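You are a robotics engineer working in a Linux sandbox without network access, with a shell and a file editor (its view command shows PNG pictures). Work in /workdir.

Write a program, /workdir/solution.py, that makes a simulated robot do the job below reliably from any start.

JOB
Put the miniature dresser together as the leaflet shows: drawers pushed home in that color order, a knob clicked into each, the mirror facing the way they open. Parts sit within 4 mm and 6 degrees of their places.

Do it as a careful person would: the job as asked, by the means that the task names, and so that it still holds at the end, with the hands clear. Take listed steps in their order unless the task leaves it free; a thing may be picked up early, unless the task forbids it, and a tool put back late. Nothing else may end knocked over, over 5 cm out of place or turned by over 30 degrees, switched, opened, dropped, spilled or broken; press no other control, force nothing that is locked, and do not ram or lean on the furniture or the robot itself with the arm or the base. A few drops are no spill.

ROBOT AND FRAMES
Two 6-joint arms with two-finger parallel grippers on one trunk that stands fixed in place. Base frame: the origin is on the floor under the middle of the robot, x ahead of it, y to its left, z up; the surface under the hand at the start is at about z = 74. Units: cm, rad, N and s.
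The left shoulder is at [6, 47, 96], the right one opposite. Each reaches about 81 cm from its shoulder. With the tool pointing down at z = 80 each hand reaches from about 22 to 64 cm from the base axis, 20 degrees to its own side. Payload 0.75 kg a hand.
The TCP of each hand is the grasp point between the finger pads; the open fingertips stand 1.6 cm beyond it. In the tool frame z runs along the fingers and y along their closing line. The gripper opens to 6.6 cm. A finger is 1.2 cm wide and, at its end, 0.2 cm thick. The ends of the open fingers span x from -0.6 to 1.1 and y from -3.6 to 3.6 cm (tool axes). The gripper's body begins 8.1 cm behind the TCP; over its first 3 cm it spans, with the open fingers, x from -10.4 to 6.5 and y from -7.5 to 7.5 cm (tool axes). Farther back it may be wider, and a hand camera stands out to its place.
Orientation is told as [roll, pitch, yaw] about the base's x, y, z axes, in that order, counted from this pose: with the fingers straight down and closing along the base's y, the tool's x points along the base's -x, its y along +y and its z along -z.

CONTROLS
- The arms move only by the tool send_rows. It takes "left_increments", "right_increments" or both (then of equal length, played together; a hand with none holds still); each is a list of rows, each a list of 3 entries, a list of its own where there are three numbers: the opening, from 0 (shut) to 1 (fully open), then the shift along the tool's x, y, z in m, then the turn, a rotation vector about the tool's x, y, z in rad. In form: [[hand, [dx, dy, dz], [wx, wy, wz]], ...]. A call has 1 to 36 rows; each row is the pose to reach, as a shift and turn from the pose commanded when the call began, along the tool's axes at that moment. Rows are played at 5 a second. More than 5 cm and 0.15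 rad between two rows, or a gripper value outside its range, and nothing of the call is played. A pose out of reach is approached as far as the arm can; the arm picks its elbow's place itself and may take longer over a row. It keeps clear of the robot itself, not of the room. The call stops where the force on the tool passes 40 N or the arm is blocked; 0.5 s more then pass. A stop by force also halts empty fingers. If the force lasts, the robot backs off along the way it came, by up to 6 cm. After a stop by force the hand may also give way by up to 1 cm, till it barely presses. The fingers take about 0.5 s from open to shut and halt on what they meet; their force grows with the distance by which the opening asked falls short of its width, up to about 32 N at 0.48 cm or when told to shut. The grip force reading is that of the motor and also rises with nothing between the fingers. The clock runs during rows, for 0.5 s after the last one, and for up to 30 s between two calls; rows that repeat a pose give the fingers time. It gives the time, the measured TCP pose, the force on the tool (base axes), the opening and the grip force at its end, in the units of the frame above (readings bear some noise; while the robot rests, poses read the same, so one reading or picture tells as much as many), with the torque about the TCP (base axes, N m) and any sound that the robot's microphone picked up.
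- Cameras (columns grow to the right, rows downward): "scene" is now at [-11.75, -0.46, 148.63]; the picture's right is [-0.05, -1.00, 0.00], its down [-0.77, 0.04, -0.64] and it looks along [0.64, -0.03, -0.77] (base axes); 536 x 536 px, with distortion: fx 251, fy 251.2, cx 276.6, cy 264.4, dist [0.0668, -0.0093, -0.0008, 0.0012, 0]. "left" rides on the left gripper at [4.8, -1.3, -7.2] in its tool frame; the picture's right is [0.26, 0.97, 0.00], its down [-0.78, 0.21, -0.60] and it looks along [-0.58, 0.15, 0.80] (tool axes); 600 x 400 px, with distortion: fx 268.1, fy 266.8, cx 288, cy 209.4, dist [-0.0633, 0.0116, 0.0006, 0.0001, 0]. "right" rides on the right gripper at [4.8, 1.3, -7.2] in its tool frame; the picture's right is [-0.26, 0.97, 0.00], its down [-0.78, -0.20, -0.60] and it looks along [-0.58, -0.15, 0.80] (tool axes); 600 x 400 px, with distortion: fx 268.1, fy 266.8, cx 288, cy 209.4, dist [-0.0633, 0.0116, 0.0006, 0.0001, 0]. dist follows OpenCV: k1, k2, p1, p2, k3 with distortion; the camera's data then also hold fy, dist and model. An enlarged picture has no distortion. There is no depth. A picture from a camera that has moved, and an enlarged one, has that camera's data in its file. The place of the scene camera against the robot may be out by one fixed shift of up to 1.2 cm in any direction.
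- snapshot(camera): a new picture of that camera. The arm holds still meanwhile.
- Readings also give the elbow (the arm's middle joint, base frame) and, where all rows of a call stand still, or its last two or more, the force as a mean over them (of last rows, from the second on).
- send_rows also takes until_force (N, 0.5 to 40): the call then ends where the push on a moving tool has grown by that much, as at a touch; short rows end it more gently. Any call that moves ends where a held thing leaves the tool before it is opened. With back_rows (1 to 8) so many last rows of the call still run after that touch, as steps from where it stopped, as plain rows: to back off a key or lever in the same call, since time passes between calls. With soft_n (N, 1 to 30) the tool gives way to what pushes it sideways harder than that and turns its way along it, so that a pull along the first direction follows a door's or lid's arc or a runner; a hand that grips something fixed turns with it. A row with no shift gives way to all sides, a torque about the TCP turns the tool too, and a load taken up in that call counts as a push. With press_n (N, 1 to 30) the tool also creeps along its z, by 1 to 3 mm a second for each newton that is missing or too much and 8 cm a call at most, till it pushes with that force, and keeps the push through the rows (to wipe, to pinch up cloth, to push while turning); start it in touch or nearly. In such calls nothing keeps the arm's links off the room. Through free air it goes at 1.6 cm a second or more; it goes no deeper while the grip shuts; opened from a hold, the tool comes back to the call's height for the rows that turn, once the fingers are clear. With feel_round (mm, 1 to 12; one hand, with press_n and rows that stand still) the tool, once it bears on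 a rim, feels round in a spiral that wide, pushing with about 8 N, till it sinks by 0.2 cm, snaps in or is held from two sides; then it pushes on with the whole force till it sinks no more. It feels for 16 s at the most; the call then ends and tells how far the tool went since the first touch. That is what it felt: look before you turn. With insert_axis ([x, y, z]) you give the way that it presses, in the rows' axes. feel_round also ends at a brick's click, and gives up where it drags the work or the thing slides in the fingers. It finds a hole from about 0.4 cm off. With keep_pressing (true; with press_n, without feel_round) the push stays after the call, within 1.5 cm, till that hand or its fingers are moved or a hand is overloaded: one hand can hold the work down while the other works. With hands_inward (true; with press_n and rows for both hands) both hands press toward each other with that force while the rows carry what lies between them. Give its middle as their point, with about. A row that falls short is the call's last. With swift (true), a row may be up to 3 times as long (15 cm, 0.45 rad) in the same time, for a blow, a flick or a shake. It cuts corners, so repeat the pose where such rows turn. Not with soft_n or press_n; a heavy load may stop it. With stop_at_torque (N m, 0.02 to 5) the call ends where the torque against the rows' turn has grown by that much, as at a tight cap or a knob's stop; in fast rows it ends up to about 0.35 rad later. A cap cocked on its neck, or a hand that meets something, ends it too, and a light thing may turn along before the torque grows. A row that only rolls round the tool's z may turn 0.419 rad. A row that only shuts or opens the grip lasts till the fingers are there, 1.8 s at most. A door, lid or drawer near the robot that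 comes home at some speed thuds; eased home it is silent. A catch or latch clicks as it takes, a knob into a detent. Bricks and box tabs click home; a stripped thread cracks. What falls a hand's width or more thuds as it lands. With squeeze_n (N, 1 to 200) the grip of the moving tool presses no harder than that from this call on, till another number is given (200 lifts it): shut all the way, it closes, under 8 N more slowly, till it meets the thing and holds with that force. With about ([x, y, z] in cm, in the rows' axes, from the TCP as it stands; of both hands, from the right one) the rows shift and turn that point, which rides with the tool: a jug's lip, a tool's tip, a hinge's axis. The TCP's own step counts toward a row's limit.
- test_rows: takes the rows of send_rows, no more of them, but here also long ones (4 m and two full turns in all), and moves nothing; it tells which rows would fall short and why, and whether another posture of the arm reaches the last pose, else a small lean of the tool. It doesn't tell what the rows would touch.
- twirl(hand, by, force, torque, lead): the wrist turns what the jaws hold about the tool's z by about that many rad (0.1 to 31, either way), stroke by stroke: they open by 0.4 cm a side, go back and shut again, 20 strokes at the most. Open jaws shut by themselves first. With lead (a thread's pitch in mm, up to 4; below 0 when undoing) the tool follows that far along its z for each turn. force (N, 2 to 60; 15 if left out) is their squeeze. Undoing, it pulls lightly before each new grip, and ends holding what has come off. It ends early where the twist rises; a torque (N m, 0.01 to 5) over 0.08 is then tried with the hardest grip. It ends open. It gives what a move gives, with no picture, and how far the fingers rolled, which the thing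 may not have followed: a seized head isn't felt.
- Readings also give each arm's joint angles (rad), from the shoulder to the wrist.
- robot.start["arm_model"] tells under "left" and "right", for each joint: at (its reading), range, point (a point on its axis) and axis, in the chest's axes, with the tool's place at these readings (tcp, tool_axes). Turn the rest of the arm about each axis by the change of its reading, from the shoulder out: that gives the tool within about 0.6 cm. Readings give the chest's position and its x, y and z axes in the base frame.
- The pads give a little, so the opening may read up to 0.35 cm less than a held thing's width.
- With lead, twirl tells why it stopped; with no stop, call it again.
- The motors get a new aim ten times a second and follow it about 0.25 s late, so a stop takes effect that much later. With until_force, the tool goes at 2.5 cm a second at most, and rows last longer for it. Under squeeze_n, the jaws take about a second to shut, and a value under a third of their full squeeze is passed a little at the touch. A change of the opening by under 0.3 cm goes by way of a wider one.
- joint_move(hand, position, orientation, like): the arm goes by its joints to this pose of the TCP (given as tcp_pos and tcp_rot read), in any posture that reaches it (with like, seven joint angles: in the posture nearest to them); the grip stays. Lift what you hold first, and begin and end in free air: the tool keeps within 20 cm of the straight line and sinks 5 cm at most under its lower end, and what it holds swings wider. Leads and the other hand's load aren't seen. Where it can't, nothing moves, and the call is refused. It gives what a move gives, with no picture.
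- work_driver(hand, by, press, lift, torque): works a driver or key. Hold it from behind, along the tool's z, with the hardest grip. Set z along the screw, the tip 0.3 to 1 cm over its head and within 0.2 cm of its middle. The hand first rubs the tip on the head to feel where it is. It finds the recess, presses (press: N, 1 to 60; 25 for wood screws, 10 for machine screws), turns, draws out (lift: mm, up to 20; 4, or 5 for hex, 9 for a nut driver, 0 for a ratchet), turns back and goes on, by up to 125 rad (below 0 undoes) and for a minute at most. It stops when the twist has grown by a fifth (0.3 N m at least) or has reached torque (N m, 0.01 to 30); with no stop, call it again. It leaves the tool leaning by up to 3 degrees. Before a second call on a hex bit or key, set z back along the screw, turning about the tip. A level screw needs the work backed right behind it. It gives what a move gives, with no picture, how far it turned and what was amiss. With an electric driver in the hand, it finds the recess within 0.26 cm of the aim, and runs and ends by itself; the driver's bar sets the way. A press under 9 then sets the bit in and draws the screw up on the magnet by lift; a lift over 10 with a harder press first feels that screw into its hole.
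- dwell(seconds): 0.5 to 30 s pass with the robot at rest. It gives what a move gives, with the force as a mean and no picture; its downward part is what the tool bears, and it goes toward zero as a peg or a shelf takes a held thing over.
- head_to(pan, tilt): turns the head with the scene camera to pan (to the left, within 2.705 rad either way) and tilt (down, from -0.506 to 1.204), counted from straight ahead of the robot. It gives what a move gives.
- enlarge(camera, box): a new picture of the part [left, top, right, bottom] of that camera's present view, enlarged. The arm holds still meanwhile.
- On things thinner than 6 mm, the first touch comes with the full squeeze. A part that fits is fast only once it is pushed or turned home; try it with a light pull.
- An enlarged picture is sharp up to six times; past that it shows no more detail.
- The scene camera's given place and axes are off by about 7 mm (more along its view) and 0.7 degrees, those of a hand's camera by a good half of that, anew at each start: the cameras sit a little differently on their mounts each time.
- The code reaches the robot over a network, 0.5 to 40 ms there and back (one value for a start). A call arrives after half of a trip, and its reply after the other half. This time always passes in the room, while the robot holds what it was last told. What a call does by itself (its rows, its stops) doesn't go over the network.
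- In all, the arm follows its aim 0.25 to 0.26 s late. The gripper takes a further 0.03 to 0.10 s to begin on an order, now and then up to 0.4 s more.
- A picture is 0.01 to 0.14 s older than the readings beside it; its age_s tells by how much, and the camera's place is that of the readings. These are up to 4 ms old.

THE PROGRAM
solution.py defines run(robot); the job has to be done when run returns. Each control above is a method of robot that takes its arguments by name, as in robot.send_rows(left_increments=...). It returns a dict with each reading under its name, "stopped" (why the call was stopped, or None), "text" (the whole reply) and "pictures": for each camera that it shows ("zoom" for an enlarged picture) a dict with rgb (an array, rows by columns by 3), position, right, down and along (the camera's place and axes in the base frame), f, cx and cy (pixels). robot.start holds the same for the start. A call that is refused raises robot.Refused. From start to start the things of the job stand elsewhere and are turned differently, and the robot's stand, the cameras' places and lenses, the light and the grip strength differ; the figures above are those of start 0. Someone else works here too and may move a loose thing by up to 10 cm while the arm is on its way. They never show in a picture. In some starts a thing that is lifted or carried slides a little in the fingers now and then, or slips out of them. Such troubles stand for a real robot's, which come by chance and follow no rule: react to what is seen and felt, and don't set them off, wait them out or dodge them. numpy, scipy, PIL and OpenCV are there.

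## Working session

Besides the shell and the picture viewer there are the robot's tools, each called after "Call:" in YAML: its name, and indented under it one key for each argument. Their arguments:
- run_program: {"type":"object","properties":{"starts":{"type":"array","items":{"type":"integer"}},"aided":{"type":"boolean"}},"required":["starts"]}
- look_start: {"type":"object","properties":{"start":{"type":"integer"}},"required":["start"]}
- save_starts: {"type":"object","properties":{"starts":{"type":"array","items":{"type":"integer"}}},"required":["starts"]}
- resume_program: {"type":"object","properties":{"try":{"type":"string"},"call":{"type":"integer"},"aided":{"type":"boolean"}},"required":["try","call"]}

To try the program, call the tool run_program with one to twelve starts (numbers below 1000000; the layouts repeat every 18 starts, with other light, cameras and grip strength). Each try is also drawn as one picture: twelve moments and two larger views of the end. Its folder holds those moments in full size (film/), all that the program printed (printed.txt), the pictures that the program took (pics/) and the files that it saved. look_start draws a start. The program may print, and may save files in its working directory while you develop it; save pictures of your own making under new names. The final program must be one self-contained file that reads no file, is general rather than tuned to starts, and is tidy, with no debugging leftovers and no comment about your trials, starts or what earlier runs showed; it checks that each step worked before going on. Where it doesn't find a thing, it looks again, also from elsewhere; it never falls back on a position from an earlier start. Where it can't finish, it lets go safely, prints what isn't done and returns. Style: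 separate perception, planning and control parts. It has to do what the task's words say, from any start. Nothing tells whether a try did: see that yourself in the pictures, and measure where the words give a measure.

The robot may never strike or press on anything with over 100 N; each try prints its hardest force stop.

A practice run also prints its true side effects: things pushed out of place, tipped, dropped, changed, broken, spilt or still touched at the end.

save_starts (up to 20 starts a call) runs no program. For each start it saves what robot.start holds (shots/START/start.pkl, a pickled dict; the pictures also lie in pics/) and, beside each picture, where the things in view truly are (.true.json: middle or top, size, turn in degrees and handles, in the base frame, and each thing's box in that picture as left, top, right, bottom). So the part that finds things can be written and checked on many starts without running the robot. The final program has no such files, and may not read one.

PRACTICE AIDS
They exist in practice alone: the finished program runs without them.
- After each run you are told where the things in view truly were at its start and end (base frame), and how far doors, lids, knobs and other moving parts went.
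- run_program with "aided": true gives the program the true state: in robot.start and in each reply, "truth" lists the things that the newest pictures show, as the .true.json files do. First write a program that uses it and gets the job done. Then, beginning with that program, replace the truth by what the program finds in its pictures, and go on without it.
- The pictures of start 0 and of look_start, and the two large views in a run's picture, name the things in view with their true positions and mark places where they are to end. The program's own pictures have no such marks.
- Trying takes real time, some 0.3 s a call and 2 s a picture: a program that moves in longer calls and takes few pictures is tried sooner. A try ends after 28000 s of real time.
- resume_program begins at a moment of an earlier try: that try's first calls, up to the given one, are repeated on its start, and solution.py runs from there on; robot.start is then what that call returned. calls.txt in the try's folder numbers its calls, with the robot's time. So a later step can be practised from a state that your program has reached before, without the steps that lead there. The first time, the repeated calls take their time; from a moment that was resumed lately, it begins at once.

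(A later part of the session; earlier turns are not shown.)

```bash
cd /workdir; cat src/f_control.py
```

```text
# ======================================================================================
# Control: the arms and the cameras
# ======================================================================================

class Setback(Exception):
    """A step did not go as planned; the scene has to be looked at anew."""


class NoPlan(Setback):
    """There is no way to move a part as things stand."""


class Calibration(Kinematics):
    """Where the hand truly is for given joint readings, learnt from its camera by a Kalman filter.

    The state holds the joints' offsets, a shift of the shoulder, an offset at the fingertips and a
    local error, which fades as the arm moves on.
    """

    JOINTS, BASE, TIP, LOCAL = slice(0, 6), slice(6, 9), slice(9, 15), slice(15, 21)
    SPREAD = np.r_[0.02, 0.02, 0.02, 0.045, 0.045, 0.045, 1.0, 1.0, 0.4, [0.12] * 3, [0.008] * 3, [0.14] * 3, [0.006] * 3]

    def __init__(self, side, chest):
        super().__init__(side, chest)
        self.state, self.doubt = np.zeros(21), np.diag(self.SPREAD ** 2)

    def corrections(self):
        tip, local = self.state[self.TIP], self.state[self.LOCAL]
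        return pose(turn(tip[3:]), tip[:3]), turn(local[3:]), local[:3] + self.state[self.BASE]

    def links(self, q):
        elbow, wrist, tool, axes = super().links(q + self.state[self.JOINTS])
        tip, rotation, step = self.corrections()
        tool = tool @ tip
        tool[..., :3, :3], tool[..., :3, 3] = rotation @ tool[..., :3, :3], tool[..., :3, 3] + step
        return elbow + step, wrist + step, tool, axes

    def solve(self, tool):
        tip, rotation, step = self.corrections()
        tool = np.array(tool, float)
        tool[..., :3, :3], tool[..., :3, 3] = rotation.T @ tool[..., :3, :3], tool[..., :3, 3] - step
        q = super().solve(tool @ inverse(tip))[0] - self.state[self.JOINTS]
        return q, ((q > JOINT_LOW) & (q < JOINT_HIGH)).all(-1)

    def slopes(self, q):
        return np.hstack([self.jacobian(q), np.eye(6, 3), np.kron(np.eye(2), self.tool(q)[:3, :3]), np.eye(6)])

    def covariance(self, q, slack=0.0):
        slopes = self.slopes(q)
        return slopes @ self.doubt @ slopes.T + np.diag((slack * self.SPREAD[self.LOCAL]) ** 2)

    def drift(self, travel):
        """The joints have moved by so much (rad)."""
        kept = np.ones(21)
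        kept[self.LOCAL] = math.exp(-travel / 0.8)
        self.state, self.doubt = self.state * kept, self.doubt * np.outer(kept, kept) + np.diag(self.SPREAD ** 2 * (1 - kept ** 2))

    def loosen(self, factor):
        """Something, such as a load, may have bent the arm by this many times the local error."""
        self.doubt[self.LOCAL, self.LOCAL] += np.diag((factor * self.SPREAD[self.LOCAL]) ** 2)

    def observe(self, q, tool, covariance):
        """Take over a fit that began from this filter's own pose and covariance."""
        expected = self.covariance(q)
        gain = self.doubt @ self.slopes(q).T @ np.linalg.inv(expected)
        self.state = self.state + gain @ difference(tool, self.tool(q))
        self.state[self.LOCAL] += difference(tool, self.tool(q))
        self.doubt = self.doubt - gain @ (expected - covariance) @ gain.T


class Servos:
    """How far each joint stays behind its aim, from weight and friction; refined after every free move."""

    # Per joint (mrad): friction, friction per N m, sag per N m, offset.
    PRIOR = np.array([(4.5, 0, 0, 0), (6, 1.5, -2.7, 0), (5, 1.0, -2.7, 0), (5, 0, -9, 0), (3.5, 0, -6, 0), (6, 0, 0, 0)], float)
    SPREAD = np.array([(1.5, 0, 0, 1), (2, 0.6, 0.6, 2), (2, 0.6, 0.6, 2), (2, 2, 3, 1), (1.5, 1, 2, 1), (2, 0, 0, 1)], float)

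    def __init__(self, motors):
        self.motors, self.load = motors, 0.0
        self.values, self.doubts = self.PRIOR.copy(), np.array([np.diag(spread ** 2) for spread in self.SPREAD])

    def features(self, q, ways):
        elbow, wrist, tool, axes = self.motors.links(q)
        shoulder = self.motors.shoulder
        pivots, torques = np.array([shoulder, shoulder, elbow, wrist, wrist, wrist]), np.zeros(6)
        for mass, centre, joints in ((0.8, 0.2 * shoulder + 0.8 * elbow, 2), (0.7, (elbow + wrist) / 2, 3),
                                     (0.9, wrist + 9 * tool[:3, 2], 5), (self.load, tool[:3, 3], 5)):
            torques[:joints] += (axes * np.cross(centre - pivots, -0.098 * mass * Z)).sum(1)[:joints]
        return np.c_[ways, ways * np.abs(torques), torques, np.ones(6)]

    def lag(self, q, ways):
        return (self.features(q, ways) * self.values).sum(1) / 1000

    def learn(self, q, ways, lags, joints):
        features = self.features(q, ways)
        for j in np.flatnonzero(joints):
            miss, pull = 1000 * lags[j] - features[j] @ self.values[j], self.doubts[j] @ features[j]
            if abs(miss) < 12:
                gain = pull / (features[j] @ pull + 1.5 ** 2)
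                self.values[j] += gain * miss
                self.doubts[j] += np.diag(self.SPREAD[j] ** 2) * 0.003 - np.outer(gain, pull)


class Arm:
    """One arm. It is told true tool poses or joint postures, and keeps frames of its parts up to date."""

    OPEN = 6.6

    def __init__(self, robot, side):
        self.robot, self.side = robot, side
        chest = robot.start["chest position"]
        self.motors, self.model = Kinematics(side, chest), Calibration(side, chest)
        self.servos = Servos(self.motors)
        self.hand = Frame(np.eye(4), None, PALM)
        self.fingers = {way: Frame(np.eye(4), self.hand, shape) for way, shape in FINGERS.items()}
        self.limbs = [Frame(np.eye(4), None, LIMB) for _ in range(2)]
        self.q, self.snaps = self.motors.from_reading(robot.start[side + "_joint angles"]), 0
        self.read(robot.start)
        self.mount = inverse(self.motors.tool(self.q)) @ camera_pose(robot.start["pictures"][side])
        self.camera = Frame(self.mount, self.hand, LENS)
        self.bodies = [self.hand, self.camera, *self.fingers.values(), *self.limbs]
        self.aim, self.ways, self.opening = self.q.copy(), np.zeros(6), self.OPEN
        self.held = self.grip = self.pinched = self.refuge = None
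        self.palettes = []

    @property
    def tool(self):
        return self.hand.world

    def read(self, reply):
        """Take the posture from the tool pose as read, which is finer than the joint angles as read."""
        self.reply, self.width = reply, reply[self.side + "_gripper_width"]
        self.snaps += any(word in str(reply.get("heard")) for word in ("snap", "click"))
        rotation = Rotation.from_euler("xyz", reply[self.side + "_tcp_rot"]).as_matrix() @ TOOL_DOWN
        q, coarse = self.motors.solve(pose(rotation, reply[self.side + "_tcp_pos"]))[0], self.motors.from_reading(reply[self.side + "_joint angles"])
        q = q if np.abs(q - coarse).max() < 0.02 else coarse
        self.model.drift(norm((q - self.q) * (1, 1, 1, 0.6, 0.6, 0.6)))
        self.q = q
        self.place_frames()

    def place_frames(self):
        elbow, wrist, self.hand.local, _ = self.model.links(self.q)
        for way, finger in self.fingers.items():
            finger.local = shift(y=way * self.width / 2)
        for limb, start, end in zip(self.limbs, (self.model.shoulder, elbow), (elbow, wrist)):
            limb.local = frame(end - start, (0.01, 0.02, 1), start)

    def palette_for(self, palette):
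        """A picture's own palette, unless it has none or shade has made it unlike the usual one of this camera."""
        self.palettes += [palette] * (palette is not None)
        usual = sorted(self.palettes, key=lambda each: each.gain[1])[len(self.palettes) // 3] if self.palettes else None
        return palette if palette and palette.gain[1] < 1.5 * usual.gain[1] else usual

    def balls(self):
        centres, radii = arm_balls(self.model, self.q, hand_balls(self.width))
        chosen = (radii > 0) | (np.arange(len(radii)) % 10 == 4) | (np.arange(len(radii)) % 10 == 9)
        return centres[chosen], np.maximum(radii[chosen], 1.2)

    def synchronise(self):
        """Make the pose that rows count from a known one."""
        tool = self.motors.tool(self.aim)
        orientation = Rotation.from_matrix(tool[:3, :3] @ TOOL_DOWN).as_euler("xyz")
        self.read(self.robot.joint_move(hand=self.side, position=tool[:3, 3].tolist(), orientation=orientation.tolist(),
                                        like=self.motors.to_reading(self.aim).tolist()))

    def rows(self, aims):
        """Rows through these aims, with more put in where two lie too far apart; and the aims of all rows."""
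        back, rows, reached = inverse(self.motors.tool(self.aim)), [], [self.aim]
        for aim in aims:
            distance, angle = gap(self.motors.tool(aim), self.motors.tool(reached[-1]))
            reached += list(np.linspace(reached[-1], aim, int(max(distance / 4.6, angle / 0.14)) + 2)[1:])
        for tool in back @ self.motors.tool(np.array(reached[1:])):
            rows.append([min(1.0, self.opening / self.OPEN), (tool[:3, 3] / 100).tolist(), turn_vector(tool).tolist()])
        return rows, reached[1:]

    def play(self, aims, **options):
        """Send the motors through these aims. Gives the reason if the robot stopped on the way."""
        while len(aims):
            rows, aims = self.rows(aims)
            reply = self.robot.send_rows(**{self.side + "_increments": rows[:36]}, **options)
            self.aim, aims = aims[:36][-1], aims[36:]
            self.read(reply)
            short = any("out of reach" in key for key in reply)
            if reply["stopped"] or short:
                self.aim, self.ways = self.q.copy(), np.zeros(6)
                if short:
                    self.synchronise()
                return reply["stopped"] or "a pose is out of reach"
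        return None

    def aims_for(self, postures):
        """Aims that lead the joints through these postures in spite of their lag."""
        aims, last = [], self.q.copy()
        for q in postures:
            moving = np.abs(q - last) > 6e-4
            self.ways, last = np.where(moving, np.sign(q - last), self.ways), np.where(moving, q, last)
            aims.append(q + self.servos.lag(q, self.ways))
        return aims

    def follow(self, postures, free=True, **options):
        """Move through the postures. In free air a stop is a setback, and the servos' lag is learnt."""
        postures = np.vstack([self.q, postures])
        aims = self.aims_for(postures[1:])
        stopped = self.play(aims + aims[-1:], **options)
        if stopped and free:
            raise Setback(f"the {self.side} arm stopped: {stopped}")
        if free:
            lately = postures[-1] - postures[max(0, len(postures) - 4)]
            self.servos.learn(self.q, self.ways, self.aim - self.q, lately * self.ways > 0.008)
        return stopped

    def through(self, tools, **options):
        """Move through tool poses. A small lack of reach is put up with; at a larger one the move ends in a setback."""
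        postures = np.clip(self.model.solve(np.array(tools))[0], JOINT_LOW - 0.05, JOINT_HIGH + 0.05)
        misses = np.linalg.norm((self.model.tool(postures) - tools)[:, :3, 3], axis=1)
        jumps = np.abs(np.diff(np.vstack([self.q, postures]), axis=0)).max(1)
        count = np.minimum.accumulate((misses < 1.0) & (jumps < 0.8)).sum()
        stopped = self.follow(postures[:count], **options) if count else None
        if count < len(postures):
            raise Setback(f"the {self.side} arm cannot reach a pose")
        return stopped

    def withdraw(self, step=0.8):
        """Go straight to the refuge, as far as the arm can."""
        if self.refuge is not None:
            with suppress(Setback):
                self.straight(self.refuge, step, free=False)
        self.refuge = None

    def straight(self, tool, step=2.0, **options):
        return self.through(line(self.tool, tool, step, 0.05 * step), **options)

    def set_fingers(self, opening, squeeze=200):
        """Open or shut the fingers and wait till they rest."""
        self.opening = opening
        for _ in range(3):
            before = self.width
            self.play([self.aim], squeeze_n=squeeze)
            if abs(self.width - before) < 0.1 or abs(self.width - opening) < 0.15:
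                break


def camera_pose(picture):
    return pose(Rotation.from_matrix(np.c_[picture["right"], picture["down"], picture["along"]]).as_matrix(), picture["position"])


class Eyes:
    """Takes pictures, and brings the scene and the arms' calibration into line with them."""

    HEAD = (0.0, 0.9)
    FIELD = np.array([(x, y, TABLE) for x in (20, 62) for y in (-46, 46)] + [(56, 0, TABLE + 24), (15, 0, TABLE)], float)

    def __init__(self, robot, scene, arms):
        self.robot, self.scene, self.arms = robot, scene, arms
        self.robot_bodies = [body for arm in arms for body in arm.bodies]
        self.lenses = dict(robot.start["pictures"])
        self.camera = self.palette = None

    def scenery(self):
        return self.scene.known + self.robot_bodies

    def box(self, name, camera, points, margin):
        """The corners of these points' patch in a camera's plain picture."""
        lens, local = self.lenses[name], apply(inverse(camera.world), points)
        plane = local[:, :2] / np.maximum(local[:, 2:], 1)
        radial = np.minimum((plane ** 2).sum(1, keepdims=True), 1.5)
        pixels = plane * (1 + lens["dist"][0] * radial + lens["dist"][1] * radial ** 2) * lens["f"] + (lens["cx"], lens["cy"])
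        return pixels.min(0) - margin, pixels.max(0) + margin

    def enlarged(self, name, low, high, most=6.0):
        size = np.array(self.lenses[name]["rgb"].shape[1::-1])
        half = size / 2 * np.clip(((high - low) / size).max(), 1 / most, 1)
        middle = np.clip((low + high) / 2, half, size - half)
        return self.robot.enlarge(camera=name, box=[int(v) for v in np.rint(np.r_[middle - half, middle + half])])["pictures"]["zoom"]

    def face_bench(self):
        self.robot.head_to(pan=self.HEAD[0], tilt=self.HEAD[1])
        self.robot.dwell(seconds=0.6)
        self.camera = Frame(camera_pose(self.robot.snapshot(camera="scene")["pictures"]["scene"]))

    def panorama(self):
        low, high = self.box("scene", self.camera, self.FIELD, 4)
        side = high[1] - low[1]
        lefts = np.linspace(low[0], high[0] - side, math.ceil((high[0] - low[0]) / (0.96 * side)))
        view = View(stitch([self.enlarged("scene", np.array([left, low[1]]), np.array([left + side, high[1]])) for left in lefts]), self.camera)
        if self.palette is None:
            spots = np.stack(np.meshgrid(np.arange(25, 50), np.arange(-35, 36), [TABLE]), -1).reshape(-1, 1, 3)
            self.palette = Palette.of_bench(view.sample(view.project(spots)[0])[:, 0])
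        view.palette = self.palette
        return view

    def close_up(self, points):
        return View(self.enlarged("scene", *self.box("scene", self.camera, points, 5)), self.camera, self.palette)

    def hand_view(self, arm, points=None):
        if points is None:
            picture = self.robot.snapshot(camera=arm.side)["pictures"][arm.side]
        else:
            picture = self.enlarged(arm.side, *self.box(arm.side, arm.camera, points, 25), most=2.5)
        view = View(picture, arm.camera)
        grid = pixel_grid((8, 8), view.size - 8, 16).reshape(-1, 2)
        bench = (cast(arm.camera.world[:3, 3], view.rays(grid), self.scenery())[2] == BENCH) & (self.scene.room_at(view.on_level(grid, TABLE)) > 1.5)
        palette = Palette.of_bench(view.sample(grid[bench, None])[:, 0]) if bench.sum() > 60 else None
        view.palette = arm.palette_for(palette)
        return view

    def survey(self):
        """Look over the whole bench with the scene camera."""
        scene, view = self.scene, self.panorama()
        if scene.rack in scene.known:
            scene.check(view, self.robot_bodies)
            scene.search(view, self.robot_bodies, self.close_up, unusual=True)
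        elif scene.find_rack(view, self.robot_bodies):
            scene.search(view, self.robot_bodies, self.close_up)
            scene.adjust(view, self.robot_bodies)
            for rider in (scene.mirror, *scene.shelves):
                rider.attach(None)
        scene.map_bench(view, self.robot_bodies)

    def search_by_hand(self, arm):
        fit = self.look(arm)
        self.scene.search(fit.views[0] if fit else self.hand_view(arm), self.robot_bodies, partial(self.hand_view, arm), unusual=True)

    def find_fingers(self, arm):
        """Measure where the hand's camera sits from how it sees the fingers."""
        view = self.hand_view(arm)
        fingers = list(arm.fingers.values())
        freedom = Freedom(arm.camera, (0.2, 0.2, 0.35), 0.35, arm.camera.world, arm.camera.world[:3, 3])
        fit = Fit([view], fingers, [freedom], fingers).restart(8, (20, 10, 6))
        if fit.match()[0] < 0.5:
            fit.set(0 * fit.values)

    def marks(self, fit, freedoms):
        """For the hand and the first two free frames: below 0 where a fit is wrong, from 1 up where it is good.

        Colours that odd light may account for keep a fit from being good, but do not make it wrong.
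        """
        edges, strokes = fit.match(view=fit.views[0])
        marks = np.full(3, np.inf)
        if strokes > 10:
            marks[0] = (edges - 0.55) / 0.15
        for k, freedom in enumerate(freedoms[:2], 1):
            poor, good = (0.5, 0.72) if freedom.node.shape.radius > 5 else (0.37, 0.58)
            bodies = self.scene.family(freedom.node)
            if (score := quality(fit, *bodies)) is not None:
                score = score if score > poor else min(quality(fit, *bodies, tolerance=3.0), poor + 0.01)
                marks[k] = (score - poor) / (good - poor)
        return marks if np.isfinite(marks).any() else -marks

    def look(self, arm, freedoms=(), close=None, detail=None):
        """Fit the hand, and other free frames, to the hand's camera and perhaps to the scene camera's close-up.

        `close` and `detail` are the points that the scene camera and the hand's camera are to enlarge. A poor
        fit is tried again with wider freedoms. If none is borne out, nothing changes and the result is None.
        """
        views = [self.hand_view(arm, detail)] + ([self.close_up(close)] if close is not None else [])
        arm.model.loosen(0.25)
        trials = [(0, 1, None)] + [(0, 3, jump) for freedom in freedoms[:1] for jump in (None, *freedom.jumps)] + [(4, 2, None)]
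        best, settled = (-np.inf, None, None, None), False
        for slack, spread, jump in trials:
            if jump is not None and settled:
                continue
            hand = Freedom(arm.hand, covariance=arm.model.covariance(arm.q, slack), pivot=arm.tool[:3, 3])
            loose = [freedom.widened(spread, None if k else jump) for k, freedom in enumerate(freedoms)]
            fit = Fit(views, self.scene.anchors(), [hand, *loose], self.scenery()).solve()
            marks = self.marks(fit, freedoms)
            if marks.min() > 0:
                score = np.minimum(marks, 1.5)[np.isfinite(marks)].sum() - 0.2 * (spread > 1) - 0.15 * (jump is not None)
                best = max(best, (score, fit, fit.values, slack), key=lambda entry: entry[0])
            for freedom in (hand, *freedoms):
                freedom.set(np.zeros(6))
            settled |= marks.min() > 0 and marks[1] > 1
            if marks.min() > 1:
                break
        _, fit, values, slack = best
        if fit is not None:
            fit.set(values)
            root = fit.freedoms[0].root
            arm.model.loosen(slack)
            arm.model.observe(arm.q, arm.tool, root @ fit.covariance[:6, :6] @ root.T)
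            arm.place_frames()
        return fit
```

```bash
cd /workdir; cat src/h_job.py; cat dev/tail.py
```

```text
# ======================================================================================
# The job
# ======================================================================================

class Job:
    """The steps of the leaflet. The scene tells which of them are done, so each can be begun again after a setback."""

    MOST_SETBACKS = 6

    def __init__(self, robot):
        self.robot, self.worker = robot, Worker(robot)
        self.scene, self.site, self.pushed = self.worker.scene, None, set()

    def steps(self):
        """For each step: its name, whether it is done, and what does it."""
        scene, carcass = self.scene, self.scene.carcass
        shelved, topped = [shelf.under(carcass) for shelf in scene.shelves], scene.top.under(carcass)
        steps = [("get ready", self.site is not None, self.get_ready),
                 ("lay the carcass down", all(shelved) or self.carcass_at(Site.lying, 2.5), self.lay_down)]
        steps += [(f"fit shelf {k + 1}", done, partial(self.fit_shelf, k)) for k, done in enumerate(shelved)]
        steps += [("stand the carcass up", topped or self.carcass_at(Site.standing, 3.0), self.stand_up), ("fit the top", topped, self.fit_top)]
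        for drawer, local in zip(scene.drawers, DRAWER_SEATS):
            steps.append((f"fit the {drawer.name} drawer", drawer in self.pushed, partial(self.fit_drawer, drawer, local)))
        for drawer in reversed(scene.drawers):
            steps.append((f"fit the {drawer.name} drawer's knob", any(knob.under(drawer) for knob in scene.knobs), partial(self.fit_knob, drawer)))
        return steps + [("fit the mirror", scene.mirror.under(carcass), self.fit_mirror)]

    def carcass_at(self, place, reach):
        if self.site is None or self.scene.carcass not in self.scene.loose():
            return False
        distance, angle = gap(self.scene.carcass.world, place(self.site))
        return distance < reach and angle < 0.3

    def get_ready(self):
        worker = self.worker
        worker.get_ready()
        if self.scene.rack not in self.scene.known:
            raise Setback("the rack of parts is not to be found")
        for arm in worker.arms:
            worker.calibrate(arm)
        worker.look_behind(lambda: not self.scene.missing())
        worker.seek([self.scene.carcass])
        self.site = Site.choose(self.scene, worker.arms)
        if self.site is None:
            raise Setback("there is no room on the bench")

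    def clear_site(self):
        """Move what is in the way and can be moved now."""
        worker, scene, stuck, moves = self.worker, self.scene, [], []
        while True:
            held = [arm.held for arm in worker.arms if arm.held in scene.drawers + scene.knobs]
            blockers = held or [part for part in self.site.blockers(scene, worker.arms) if part not in stuck and moves.count(part) < 2]
            if not blockers:
                return
            try:
                worker.put_aside(blockers[0], self.site)
            except NoPlan:
                if held:
                    raise
                stuck.append(blockers[0])
            else:
                worker.survey()
                stuck, moves = [], moves + blockers[:1]

    def move_carcass(self, goals):
        self.clear_site()
        site = self.site
        stops = [Place(site.standing(site.x + along, yaw), 2.0) for along in (9, 14, 19) for yaw in np.radians(range(-150, 181, 30))]
        self.worker.put(self.worker.fetch(self.scene.carcass, goals, stops, 2.0))

    def lay_down(self):
        self.move_carcass([Place(self.site.lying(), 2.0)])

    def stand_up(self):
        site = self.site
        self.move_carcass([Place(site.standing(site.STAND_X + x, yaw), 2.0, abs(x) + 6 * abs(yaw)) for x in (0, -1, 1) for yaw in (0, -0.17, 0.17)])

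    def fit_shelf(self, index):
        self.worker.fit(self.scene.shelves[index], self.scene.carcass, SHELF_SEATS[index])

    def fit_top(self):
        self.worker.fit(self.scene.top, self.scene.carcass, TOP_SEAT)

    def fit_drawer(self, drawer, local):
        worker = self.worker
        if not drawer.under(self.scene.carcass):
            worker.start_drawer(drawer, local)
        worker.push_drawer(drawer, local)
        self.pushed.add(drawer)

    def fit_knob(self, drawer):
        worker, scene = self.worker, self.scene
        knobs = [arm.held for arm in worker.arms if arm.held] or worker.seek([knob for knob in scene.knobs if not knob.under(scene.carcass)])
        place = Seat(drawer, KNOB_SEAT, KNOB).place()
        planners = [MovePlanner(scene, worker.arms, knob) for knob in knobs]
        knob = min(planners, key=lambda planner: min(planner.effort(place), planner.effort() + 20)).part
        arm = worker.click_in(knob, drawer)
        if worker.sight_drawer(arm, drawer, Seat(scene.carcass, DRAWER_SEATS[scene.drawers.index(drawer)], drawer.shape), 0.2) > 0.25:
            self.pushed.remove(drawer)

    def fit_mirror(self):
        self.worker.fit(self.scene.mirror, self.scene.carcass, MIRROR_SEAT)

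    def attempt(self, name, step):
        """Do one step, or else count a setback."""
        worker = self.worker
        try:
            if worker.setbacks and self.site is not None:
                worker.recover()
            if self.next_step()[0] == name:
                step()
                worker.survey()
                worker.setbacks = 0
        except (Setback, self.robot.Refused) as setback:
            worker.setbacks += 1
            print(f"{name}: {setback}")

    def next_step(self):
        return next(((name, step) for name, done, step in self.steps() if not done), (None, None))

    def run(self):
        for _ in range(90):
            name, step = self.next_step()
            if name is None or self.worker.setbacks > self.MOST_SETBACKS:
                break
            self.attempt(name, step)
        left = [name for name, done, _ in self.steps() if not done]
        if left:
            with suppress(Setback, self.robot.Refused):
                self.worker.recover()
            with suppress(Setback, self.robot.Refused):
                self.worker.leave_off()
        print("Not done: " + "; ".join(left) if left else "The dresser is together.")


def run(robot):
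    Job(robot).run()


# ================= DEV TAIL =================
import sys, pickle, io, time, base64, traceback, zlib
np.set_printoptions(precision=2, suppress=True, linewidth=170)
_G = globals()
_print = print
def print(*a, **k):
    with open('trace.txt', 'a') as f: _print(*a, file=f)
    if not str(a[0]).startswith('  ') and not (str(a[0]).startswith('== ') and DEV.get('quiet') and not str(a[0]).startswith('== end')): _print(*a)
def _ids():
    d = {}
    for k, v in _G.items():
        if isinstance(v, Shape) or (isinstance(v, type) and v.__module__ == Shape.__module__): d[id(v)] = k
    for i, v in enumerate(DRAWERS): d[id(v)] = 'DRAWERS[%d]' % i
    for i, v in FINGERS.items(): d[id(v)] = 'FINGERS[%d]' % i
    return d
def dumps(obj, pictures=False):
    ids = _ids()
    class P(pickle.Pickler):
        def persistent_id(self, o):
            if isinstance(o, Proxy): return '_ROBOT'
            if not pictures and isinstance(o, np.ndarray) and o.ndim == 3 and o.dtype == np.uint8 and o.shape[0] > 100: return 'np.zeros(%s,np.uint8)' % (o.shape,)
            return ids.get(id(o))
    f = io.BytesIO(); P(f).dump(obj); return zlib.compress(f.getvalue(), 1)
def loads(b):
    class U(pickle.Unpickler):
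        def persistent_load(self, k): return eval(k, _G)
    return U(io.BytesIO(zlib.decompress(b))).load()
_ROBOT = None

class Proxy:
    def __init__(s, robot, n=0):
        s.robot, s.n, s.start, s.Refused, s.t, s.truth, s.pics, s.log = robot, n, robot.start, robot.Refused, 0, None, 0, []
    def __getattr__(s, name):
        def call(**k):
            r = getattr(s.robot, name)(**k); s.n += 1; s.t = r.get('t', s.t); s.last = r
            if r.get('truth'): s.truth = r['truth']
            s.log.append((s.n, name, k, {a: b for a, b in r.items() if a not in ('pictures', 'arm_model')}))
            if any('out of reach' in a for a in r): print('   #%d REACH' % s.n, [b for a, b in r.items() if 'out of reach' in a])
            if r.get('stopped'): print('   #%d STOP %s' % (s.n, r['stopped']))
            for l in r.get('text', '').split('\n'):
                if l and name not in ('enlarge', 'snapshot') and not l.startswith(('t:', 'left', 'right', 'chest', 'head', 'stopped', 'truth', 'stops so far')): print('   #%d TEXT' % s.n, l[:200])
            return r
        return call
def draw(view, bodies, scenery, sc=1, gain=1.3):
    im = cv2.resize(np.clip(view.image[..., ::-1] * gain, 0, 255).astype(np.uint8), None, fx=sc, fy=sc, interpolation=cv2.INTER_CUBIC)
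    for b in bodies:
        o = Outline(view, b, scenery)
        if not len(o.edge): continue
        o.measure(4); q = (np.minimum(o.strength / .5, 1) * np.exp(-.5 * (o.found / 1.2) ** 2)).max(1)
        for p, n, l, g in zip(o.pixels, o.across, o.length, q):
            t = n[::-1] * (1, -1) * l * .3; f = lambda v: tuple(int(x) for x in ((v + .5) * sc - .5) * 16)
            cv2.line(im, f(p - t), f(p + t), (0, 255, 0) if g > .45 else (255, 0, 255), 1, cv2.LINE_AA, 4)
    return im
def where(b):
    w = b.world
    return '%s %s z%s x%s' % (b.name, b.middle.round(1), w[:3, 2].round(2), w[:3, 0].round(2))
def wrap_method(cls, name, before=None, after=None):
    f = getattr(cls, name)
    def g(self, *a, **k):
        c = before(self, *a, **k) if before else None
        r = f(self, *a, **k)
        if after: after(self, r, c, *a, **k)
        return r
    setattr(cls, name, g)
_RAW = []
def _view_after(self, r, c, picture, *a, **k): _RAW.append(picture)
wrap_method(View, '__init__', None, _view_after)
def _look_before(self, arm, freedoms=(), *a, **k):
    _RAW.clear(); return dumps((_JOB, arm, freedoms, a, k)), arm.tool.copy(), time.time(), [f.node.world for f in freedoms]
def _look_after(self, fit, c, arm, freedoms=(), *a, **k):
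    n = _ROBOT.n; d = difference(arm.tool, c[1])
    s = '   #%d look %s %s hand %.2f %.1f' % (n, arm.side[0], 'FAIL' if fit is None else ' '.join('%.2f/%d' % fit.match(view=v) for v in fit.views), norm(d[:3]), np.degrees(norm(d[3:])))
    for f, w in zip(freedoms, c[3]):
        g = gap(f.node.local, f.prior); s += ' | %s q%.2f %.2f %.1f' % (f.node.name, (quality(fit, *self.scene.family(f.node)) or -1) if fit and f.node.shape else 0, g[0], np.degrees(g[1]))
    print(s, ' %.1fs' % (time.time() - c[2]), 'WIDE' * bool(fit and freedoms and fit.freedoms[1].root[0, 0] > 1.1 * freedoms[0].root[0, 0]))
    raw = list(_RAW)
    open('l%04d.pk' % n, 'wb').write(pickle.dumps((c[0], [dict(p, rgb=cv2.imencode('.jpg', np.asarray(p['rgb']), [1, 97])[1]) for p in raw], _ROBOT.truth)))
    views = fit.views if fit else [View(p, cam) for p, cam in zip(raw, (arm.camera, self.camera))]
    ims = [draw(v, self.scene.anchors(), self.scenery()) for v in views]
    cv2.imwrite('l%04d.jpg' % n, np.hstack([cv2.resize(i, (i.shape[1] * 400 // i.shape[0], 400), interpolation=cv2.INTER_AREA) for i in ims]))
wrap_method(Eyes, 'look', _look_before, _look_after)
_PANO = []
wrap_method(Eyes, 'panorama', None, lambda self, r, c: _PANO.append(r))
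def _survey_before(self): _RAW.clear(); return dumps(_JOB), {b: b.world for b in self.scene.known}, time.time()
def _survey_after(self, r, c):
    n, S = _ROBOT.n, self.scene; v = _PANO.pop()
    open('s%04d.pk' % n, 'wb').write(pickle.dumps((c[0], [dict(p, rgb=cv2.imencode('.jpg', np.asarray(p['rgb']), [1, 97])[1]) for p in _RAW], _ROBOT.truth)))
    cv2.imwrite('s%04d.jpg' % n, draw(v, S.anchors(), self.scenery()))
    print('   #%d survey missing %s moved %s %.1fs' % (n, [p.name for p in S.parts if p not in S.known],
          [(p.name, round(norm(p.world[:3, 3] - c[1][p][:3, 3]), 1)) for p in S.loose() if p in c[1] and norm(p.world[:3, 3] - c[1][p][:3, 3]) > .4], time.time() - c[2]))
wrap_method(Eyes, 'survey', _survey_before, _survey_after)
def _plan_after(self, m, c, part, *a, **k):
    t = m.start @ m.grip.tool; e = m.end @ m.grip.tool
    print('   plan %s %s last=%s from %s along %s to %s along %s cam %s %.1fs' % (part.name, m.arm.side, m.last, t[:3, 3].round(0), t[:3, 2], e[:3, 3].round(0), e[:3, 2], e[:3, 0], time.time() - c))
wrap_method(Worker, 'plan', lambda *a, **k: time.time(), _plan_after)
wrap_method(Arm, 'set_fingers', None, lambda self, r, c, *a, **k: print('   #%d fingers %s -> %.2f' % (_ROBOT.n, a, self.width)))
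def _off(seat, part): return seat.offset(part) * [1, 1, 1, 57, 57, 57]
def _true(name): return [(t['centre'], t['yaw'], t['tilt']) for t in _ROBOT.truth or () if name in t['name']]
wrap_method(Worker, 'sight_seat', None, lambda self, r, c, arm, seat, *a, **k: print('        seen', _off(seat, arm.held)))
for _m in ('guide',):
    wrap_method(Worker, _m, None, lambda self, r, c, arm, seat, *a, _m=_m, **k: print('   #%d %s' % (_ROBOT.n, _m), _off(seat, arm.held), arm.reply[arm.side + '_ft_force'], 'w%.2f' % arm.width))
def _confirm_after(self, r, c, part):
    print('   #%d confirm %.2f -> %.2f %s' % (_ROBOT.n, sys._getframe(2).f_locals['score'], r, where(part)))
    cv2.imwrite('k%04d.jpg' % _ROBOT.n, draw(View(_RAW[-1], self.view.camera), [part], self.scenery + [part]))
wrap_method(Search, 'confirm', None, _confirm_after)
wrap_method(Scene, 'remember', None, lambda self, r, c, part: print('   #%d found %s' % (_ROBOT.n, where(part))))
_SERVO = []
wrap_method(Arm, 'play', lambda self, aims, **k: (self.q.copy(), self.aim.copy()), lambda self, r, c, aims, **k: _SERVO.append((_ROBOT.n, self.side, c[0], c[1], np.array(aims), self.q.copy(), self.servos.load, r, self.reply[self.side + '_ft_force'])))
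_FAILS = []
def checkpoint(job, index):
    open('c%02d.pk' % index, 'wb').write(pickle.dumps((_ROBOT.n, dumps(job))))
    pickle.dump((_SERVO, _ROBOT.log), open('log.pkl', 'wb'))
def run(robot):
    global _ROBOT, _JOB
    if DEV.get('state'):
        n, blob = pickle.loads(base64.b64decode(DEV['state'])); _ROBOT = Proxy(robot, n); _JOB = loads(blob)
    else:
        _ROBOT = Proxy(robot); _JOB = Job(_ROBOT)
    t0 = time.time()
    try:
        if 'experiment' in _G: return experiment(_JOB)
        attempt = Job.attempt
        def logged(job, name, step):
            i = [n for n, _, _ in job.steps()].index(name)
            if i >= DEV.get('stop', 99) or time.time() - t0 > DEV.get('limit', 4200): raise KeyboardInterrupt
            if not job.worker.setbacks: checkpoint(job, i)
            else: checkpoint(job, 50 + len(_FAILS)); _FAILS.append(i)
            print('== %d %s  #%d t=%.0f real=%.0f%s' % (i, name, _ROBOT.n, _ROBOT.t, time.time() - t0, ' c%d' % (49 + len(_FAILS)) if job.worker.setbacks else ''))
            attempt(job, name, step)
        Job.attempt = logged
        _JOB.run()
    except KeyboardInterrupt:
        pass
    except Exception:
        print(traceback.format_exc(limit=-4)[-900:])
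    finally:
        checkpoint(_JOB, 99); print('== end #%d t=%.0f real=%.0f' % (_ROBOT.n, _ROBOT.t, time.time() - t0))
```

```bash
cd /workdir; grep -n "^== 11" runs/029_start46/trace.txt | head -1; awk '/^== 11/{f=1} f' runs/029_start46/trace.txt | head -70 | cut -c1-220; ls runs/029_start46 | head -5; ls runs/029_start46 | wc -l
```

```text
342:== 11 fit the blue drawer's knob  #566 t=1012 real=1979
== 11 fit the blue drawer's knob  #566 t=1012 real=1979
   plan knob right last=True from [ 42. -47.  77.] along [-0.35  0.36 -0.87] to [39.  1. 81.] along [ 0.86  0.01 -0.5 ] cam [-0.5  -0.01 -0.86] 7.8s
   #568 look r 0.92/158 hand 0.05 0.2 | knob q0.85 0.05 0.0  1.8s 
   #571 fingers (0,) -> 1.53
   #575 look l 0.91/214 hand 0.12 0.1 | carcass q0.87 0.05 0.2  2.5s 
   #578 fingers (0,) -> 2.32
   #581 look r 0.85/303 0.82/558 hand 0.14 0.3 | knob q0.74 0.15 9.6 | carcass q0.75 0.20 0.4 | blue q0.84 0.09 0.5  13.5s WIDE
        seen [-0.01 -0.11  2.52 -0.12 -9.87  2.  ]
   #582 guide [ 0.06  0.01  1.7  -0.16  0.    0.02] [1.9, 11.0, -6.6] w1.53
   #584 look r 0.78/284 0.84/486 hand 0.08 0.1 | knob q0.45 0.01 0.1 | carcass q0.68 0.09 0.3 | blue q0.60 0.09 0.1  53.2s 
        seen [ 0.09  0.1   1.73 -0.03  0.18 -0.07]
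   #585 guide [-0.08  0.08  0.99  0.08  0.17 -0.23] [-3.1, -10.5, 3.1] w1.53
   #586 guide [ 0.07 -0.07  1.72 -0.26 -0.06 -0.02] [3.8, 8.5, -7.2] w1.53
   #587 guide [-0.01 -0.04  0.94  0.09  0.04 -0.26] [-4.6, -10.2, 4.6] w1.53
   #588 guide [ 0.   -0.03  0.14 -0.03 -0.04 -0.27] [-3.7, -9.4, 5.0] w1.53
   #590 look r 0.78/255 0.84/443 hand 0.04 0.1 | knob q0.45 0.01 0.5 | carcass q0.69 0.06 0.3 | blue q0.61 0.03 0.1  45.0s 
        seen [ 0.02  0.01  0.18  0.44  0.28 -0.37]
   #591 guide [-0.07 -0.04  0.07  0.22  0.38  0.31] [-6.6, -13.8, 4.9] w1.52
   #592 TEXT heard: snap
   #592 guide [-0.01  0.   -0.04  0.33  0.15  0.31] [-9.6, -12.8, 6.2] w1.52
   #594 fingers (3.0,) -> 3.02
   #596 fingers (4.2,) -> 4.22
   #599 look r 0.77/504 0.83/529 hand 0.17 0.5 | blue q0.74 0.20 1.0 | carcass q0.72 0.09 0.2  5.5s 
   #604 survey missing [] moved [] 4.6s
== 12 fit the teal drawer's knob  #604 t=1112 real=2295
   plan knob right last=True from [ 32. -46.  77.] along [-0.34 -0.   -0.94] to [39.  1. 86.] along [ 0.94  0.01 -0.34] cam [-0.34 -0.   -0.94] 4.8s
   #606 look r 0.95/58 hand 0.07 0.0 | knob q0.97 0.08 0.0  1.2s 
   #608 TEXT heard: thud
   #608 fingers (0,) -> 0.00
fit the teal drawer's knob: the fingers missed the knob
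== 12 fit the teal drawer's knob  #608 t=1121 real=2311 c55
   #609 TEXT heard: thud, thud
   #610 TEXT heard: thud
   #610 fingers (3.0,) -> 3.00
   #616 survey missing ['knob'] moved [] 4.7s
   plan knob left last=True from [32. 48. 76.] along [-0.01  0.34 -0.94] to [40.  2. 85.] along [ 0.36 -0.93 -0.  ] cam [-0.93 -0.36  0.  ] 8.0s
   #618 look l 0.81/40 hand 0.09 0.1 | knob q0.75 5.10 2.0  1.9s WIDE
   #620 look l FAIL hand 0.00 0.0 | knob q0.00 0.00 0.0  1.7s 
fit the teal drawer's knob: the knob is not where it was thought to be
== 12 fit the teal drawer's knob  #620 t=1137 real=2342 c56
   #626 survey missing ['knob', 'knob'] moved [] 3.4s
   plan knob right last=False from [ 50. -14.  76.] along [-0.15  0.21 -0.97] to [30. -7. 76.] along [-0.22  0.13 -0.97] cam [ 0.84 -0.48 -0.26] 17.1s
   #628 look r 0.90/187 hand 0.10 0.1 | knob q0.80 0.03 1.4  1.8s 
   #630 fingers (0,) -> 0.00
fit the teal drawer's knob: the fingers missed the knob
== 12 fit the teal drawer's knob  #630 t=1157 real=2380 c57
   #632 fingers (3.0,) -> 3.00
   #638 survey missing ['knob', 'knob'] moved [] 6.1s
   plan knob right last=False from [ 50. -14.  76.] along [-0.29  0.41 -0.87] to [ 37. -14.  76.] along [ 0.43 -0.25 -0.87] cam [-0.75  0.43 -0.5 ] 10.5s
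   #640 look r 0.91/211 hand 0.08 0.1 | knob q0.79 0.06 0.7  1.8s 
   #643 fingers (0,) -> 1.13
fit the teal drawer's knob: the fingers missed the knob
== 12 fit the teal drawer's knob  #643 t=1179 real=2416 c58
   #645 fingers (3.0,) -> 3.02
   #651 survey missing ['knob', 'knob'] moved [] 3.9s
   plan knob right last=False from [ 49. -14.  76.] along [-0.15  0.21 -0.97] to [ 32. -12.  76.] along [-0.26  0.   -0.97] cam [ 0.97 -0.   -0.26] 15.5s
   #653 look r 0.91/183 hand 0.08 0.1 | knob q0.82 0.04 0.1  2.0s 
   #655 fingers (0,) -> 0.00
fit the teal drawer's knob: the fingers missed the knob
== 12 fit the teal drawer's knob  #655 t=1207 real=2468 c59
   #657 fingers (3.0,) -> 3.00
   #664 confirm 0.77 -> 0.81 knob [ 50.3 -13.9  74.8] z[-0.57  0.82  0.  ] x[ 0. -0.  1.]
   #664 found knob [ 50.3 -13.9  74.8] z[-0.57  0.82  0.  ] x[ 0. -0.  1.]
   #664 survey missing ['knob', 'knob'] moved [] 8.9s
   plan knob right last=False from [ 50. -14.  76.] along [-0.15  0.21 -0.97] to [ 52. -35.  76.] along [-0.   -0.26 -0.97] cam [-0.   -0.97  0.26] 7.0s
   #666 look r 0.89/151 hand 0.12 0.2 | knob q0.81 0.06 0.0  1.7s 
   #668 fingers (0,) -> 0.00
fit the teal drawer's knob: the fingers missed the knob
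== 12 fit the teal drawer's knob  #668 t=1229 real=2506 c60
   #670 fingers (3.0,) -> 3.00
c00.pk
c01.pk
c02.pk
c03.pk
c04.pk
334
```

```bash
cd /workdir; head -60 runs/029_start46/trace.txt | cut -c1-200
```

```text
== 0 get ready  #0 t=0 real=0
   #10 found cream [37.4 13.1 78.5] z[-0.58  0.81 -0.  ] x[0.81 0.58 0.  ]
   #10 found green [48.7 19.5 78.5] z[-0.98  0.21 -0.  ] x[ 0.21  0.98 -0.  ]
   #10 found teal [56.6 18.3 78.5] z[ 0.98  0.18 -0.  ] x[ 0.18 -0.98  0.  ]
   #10 found blue [46.5 -0.7 78.5] z[-1.    0.01 -0.  ] x[ 0.01  1.   -0.  ]
   #10 found carcass [56.1 -3.7 85.7] z[0. 0. 1.] x[-0.14 -0.99  0.  ]
   #10 found top [ 55.4 -41.6  75.2] z[-0.  0.  1.] x[ 0.52  0.85 -0.  ]
   #10 found holder [ 40.9 -38.9  74.6] z[-0.  0.  1.] x[ 0.01  1.   -0.  ]
   #10 found knob [ 31.6 -45.9  75.4] z[-0. -0.  1.] x[1. 0. 0.]
   #11 confirm 0.80 -> 0.79 knob [ 41.1 -46.2  75.4] z[0. 0. 1.] x[ 1.   -0.01 -0.  ]
   #11 found knob [ 41.1 -46.2  75.4] z[0. 0. 1.] x[ 1.   -0.01 -0.  ]
   #11 found knob [ 43.2 -11.2  75.4] z[-0.  0.  1.] x[1. 0. 0.]
   #12 confirm 0.79 -> 0.83 knob [47.7 -9.  75.4] z[-0.  0.  1.] x[ 1. -0.  0.]
   #12 found knob [47.7 -9.  75.4] z[-0.  0.  1.] x[ 1. -0.  0.]
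   #12 survey missing [] moved [] 29.6s
   #14 look l 0.76/168 hand 1.62 3.7  2.6s 
   #16 look l 0.84/594 hand 0.26 0.9  5.1s 
   #18 look l 0.83/511 hand 0.11 0.1  4.8s 
   #20 look l 0.80/471 hand 0.07 0.2  1.6s 
   #23 look r 0.79/207 hand 1.92 2.3  3.4s 
   #25 look r 0.88/403 hand 1.50 1.7  2.2s 
   #27 look r 0.86/426 hand 0.43 1.2  2.9s 
   #29 look r 0.88/380 hand 0.75 0.3  2.2s 
   #33 survey missing [] moved [] 8.4s
== 1 lay the carcass down  #33 t=64 real=125
   plan cream left last=True from [38. 13. 82.] along [-0.09 -0.18 -0.98] to [34. 18. 82.] along [ 0.01  0.2  -0.98] cam [0.51 0.84 0.17] 0.6s
   #35 look l 0.81/352 hand 0.08 0.1 | cream q0.94 0.03 0.1  2.8s 
   #38 fingers (0,) -> 3.78
   #41 look l 0.80/224 hand 0.07 0.2 | cream q0.95 0.06 0.6  2.0s 
   #43 fingers (5.8,) -> 5.78
   #45 look l 0.86/246 hand 0.06 0.1 | cream q0.95 0.10 0.2  1.9s 
   #49 survey missing [] moved [] 5.7s
   plan blue right last=True from [47. -1. 82.] along [ 0.1   0.17 -0.98] to [ 33. -18.  82.] along [-0.09 -0.17 -0.98] cam [-0.02  0.98 -0.17] 4.5s
   #51 look r 0.85/318 hand 0.48 0.4 | blue q0.92 0.08 0.0  2.6s 
   #53 look r 0.85/298 hand 0.01 0.1 | blue q0.90 0.03 0.0  1.4s 
   #56 fingers (0,) -> 3.98
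   #59 look r 0.87/159 hand 0.44 0.5 | blue q0.90 0.43 3.0  3.3s WIDE
   #61 fingers (5.8,) -> 5.78
   #63 look r 0.88/204 hand 0.08 0.2 | blue q0.88 0.09 0.1  1.7s 
   #67 survey missing [] moved [] 5.9s
   plan knob right last=True from [ 43. -11.  77.] along [ 0.07  0.16 -0.98] to [ 43. -41.  78.] along [-0.12  0.12 -0.99] cam [ 0.69 -0.7  -0.17] 15.9s
   #69 look r 0.78/284 hand 0.27 0.2 | knob q0.84 0.01 0.2  2.4s 
   #71 fingers (0,) -> 0.00
lay the carcass down: the fingers missed the knob
== 1 lay the carcass down  #71 t=138 real=263 c50
   #73 fingers (3.0,) -> 3.00
   #80 confirm 0.80 -> 0.78 knob [45.4 -1.6 75.4] z[ 0. -0. -1.] x[ 1.   -0.01  0.  ]
   #80 found knob [45.4 -1.6 75.4] z[ 0. -0. -1.] x[ 1.   -0.01  0.  ]
   #80 survey missing [] moved [('knob', 10.0)] 8.2s
   plan knob left last=True from [45. -1. 76.] along [ 0.65 -0.28 -0.71] to [32. 49. 76.] along [-0.   -0.71 -0.71] cam [-0.   -0.71  0.71] 14.9s
   #82 look l 0.83/315 hand 0.09 0.3 | knob q0.76 0.02 0.2  1.9s 
   #85 fingers (0,) -> 1.55
   #89 look l 0.88/53 hand 0.00 0.0 | knob q0.82 0.12 0.3  1.0s 
   #91 fingers (3.0,) -> 3.05
   #93 look l 0.86/51 hand 0.08 0.0 | knob q0.81 0.17 0.6  1.4s 
   #97 survey missing [] moved [] 5.9s
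   plan knob right last=True from [47. -9. 77.] along [ 0.46 -0.19 -0.87] to [ 44. -37.  77.] along [-0.35  0.36 -0.87] cam [-0.61  0.62  0.5 ] 9.7s
   #99 look r 0.85/165 hand 0.13 0.3 | knob q0.84 0.06 0.0  1.7s 
   #101 fingers (0,) -> 0.00
lay the carcass down: the fingers missed the knob
```

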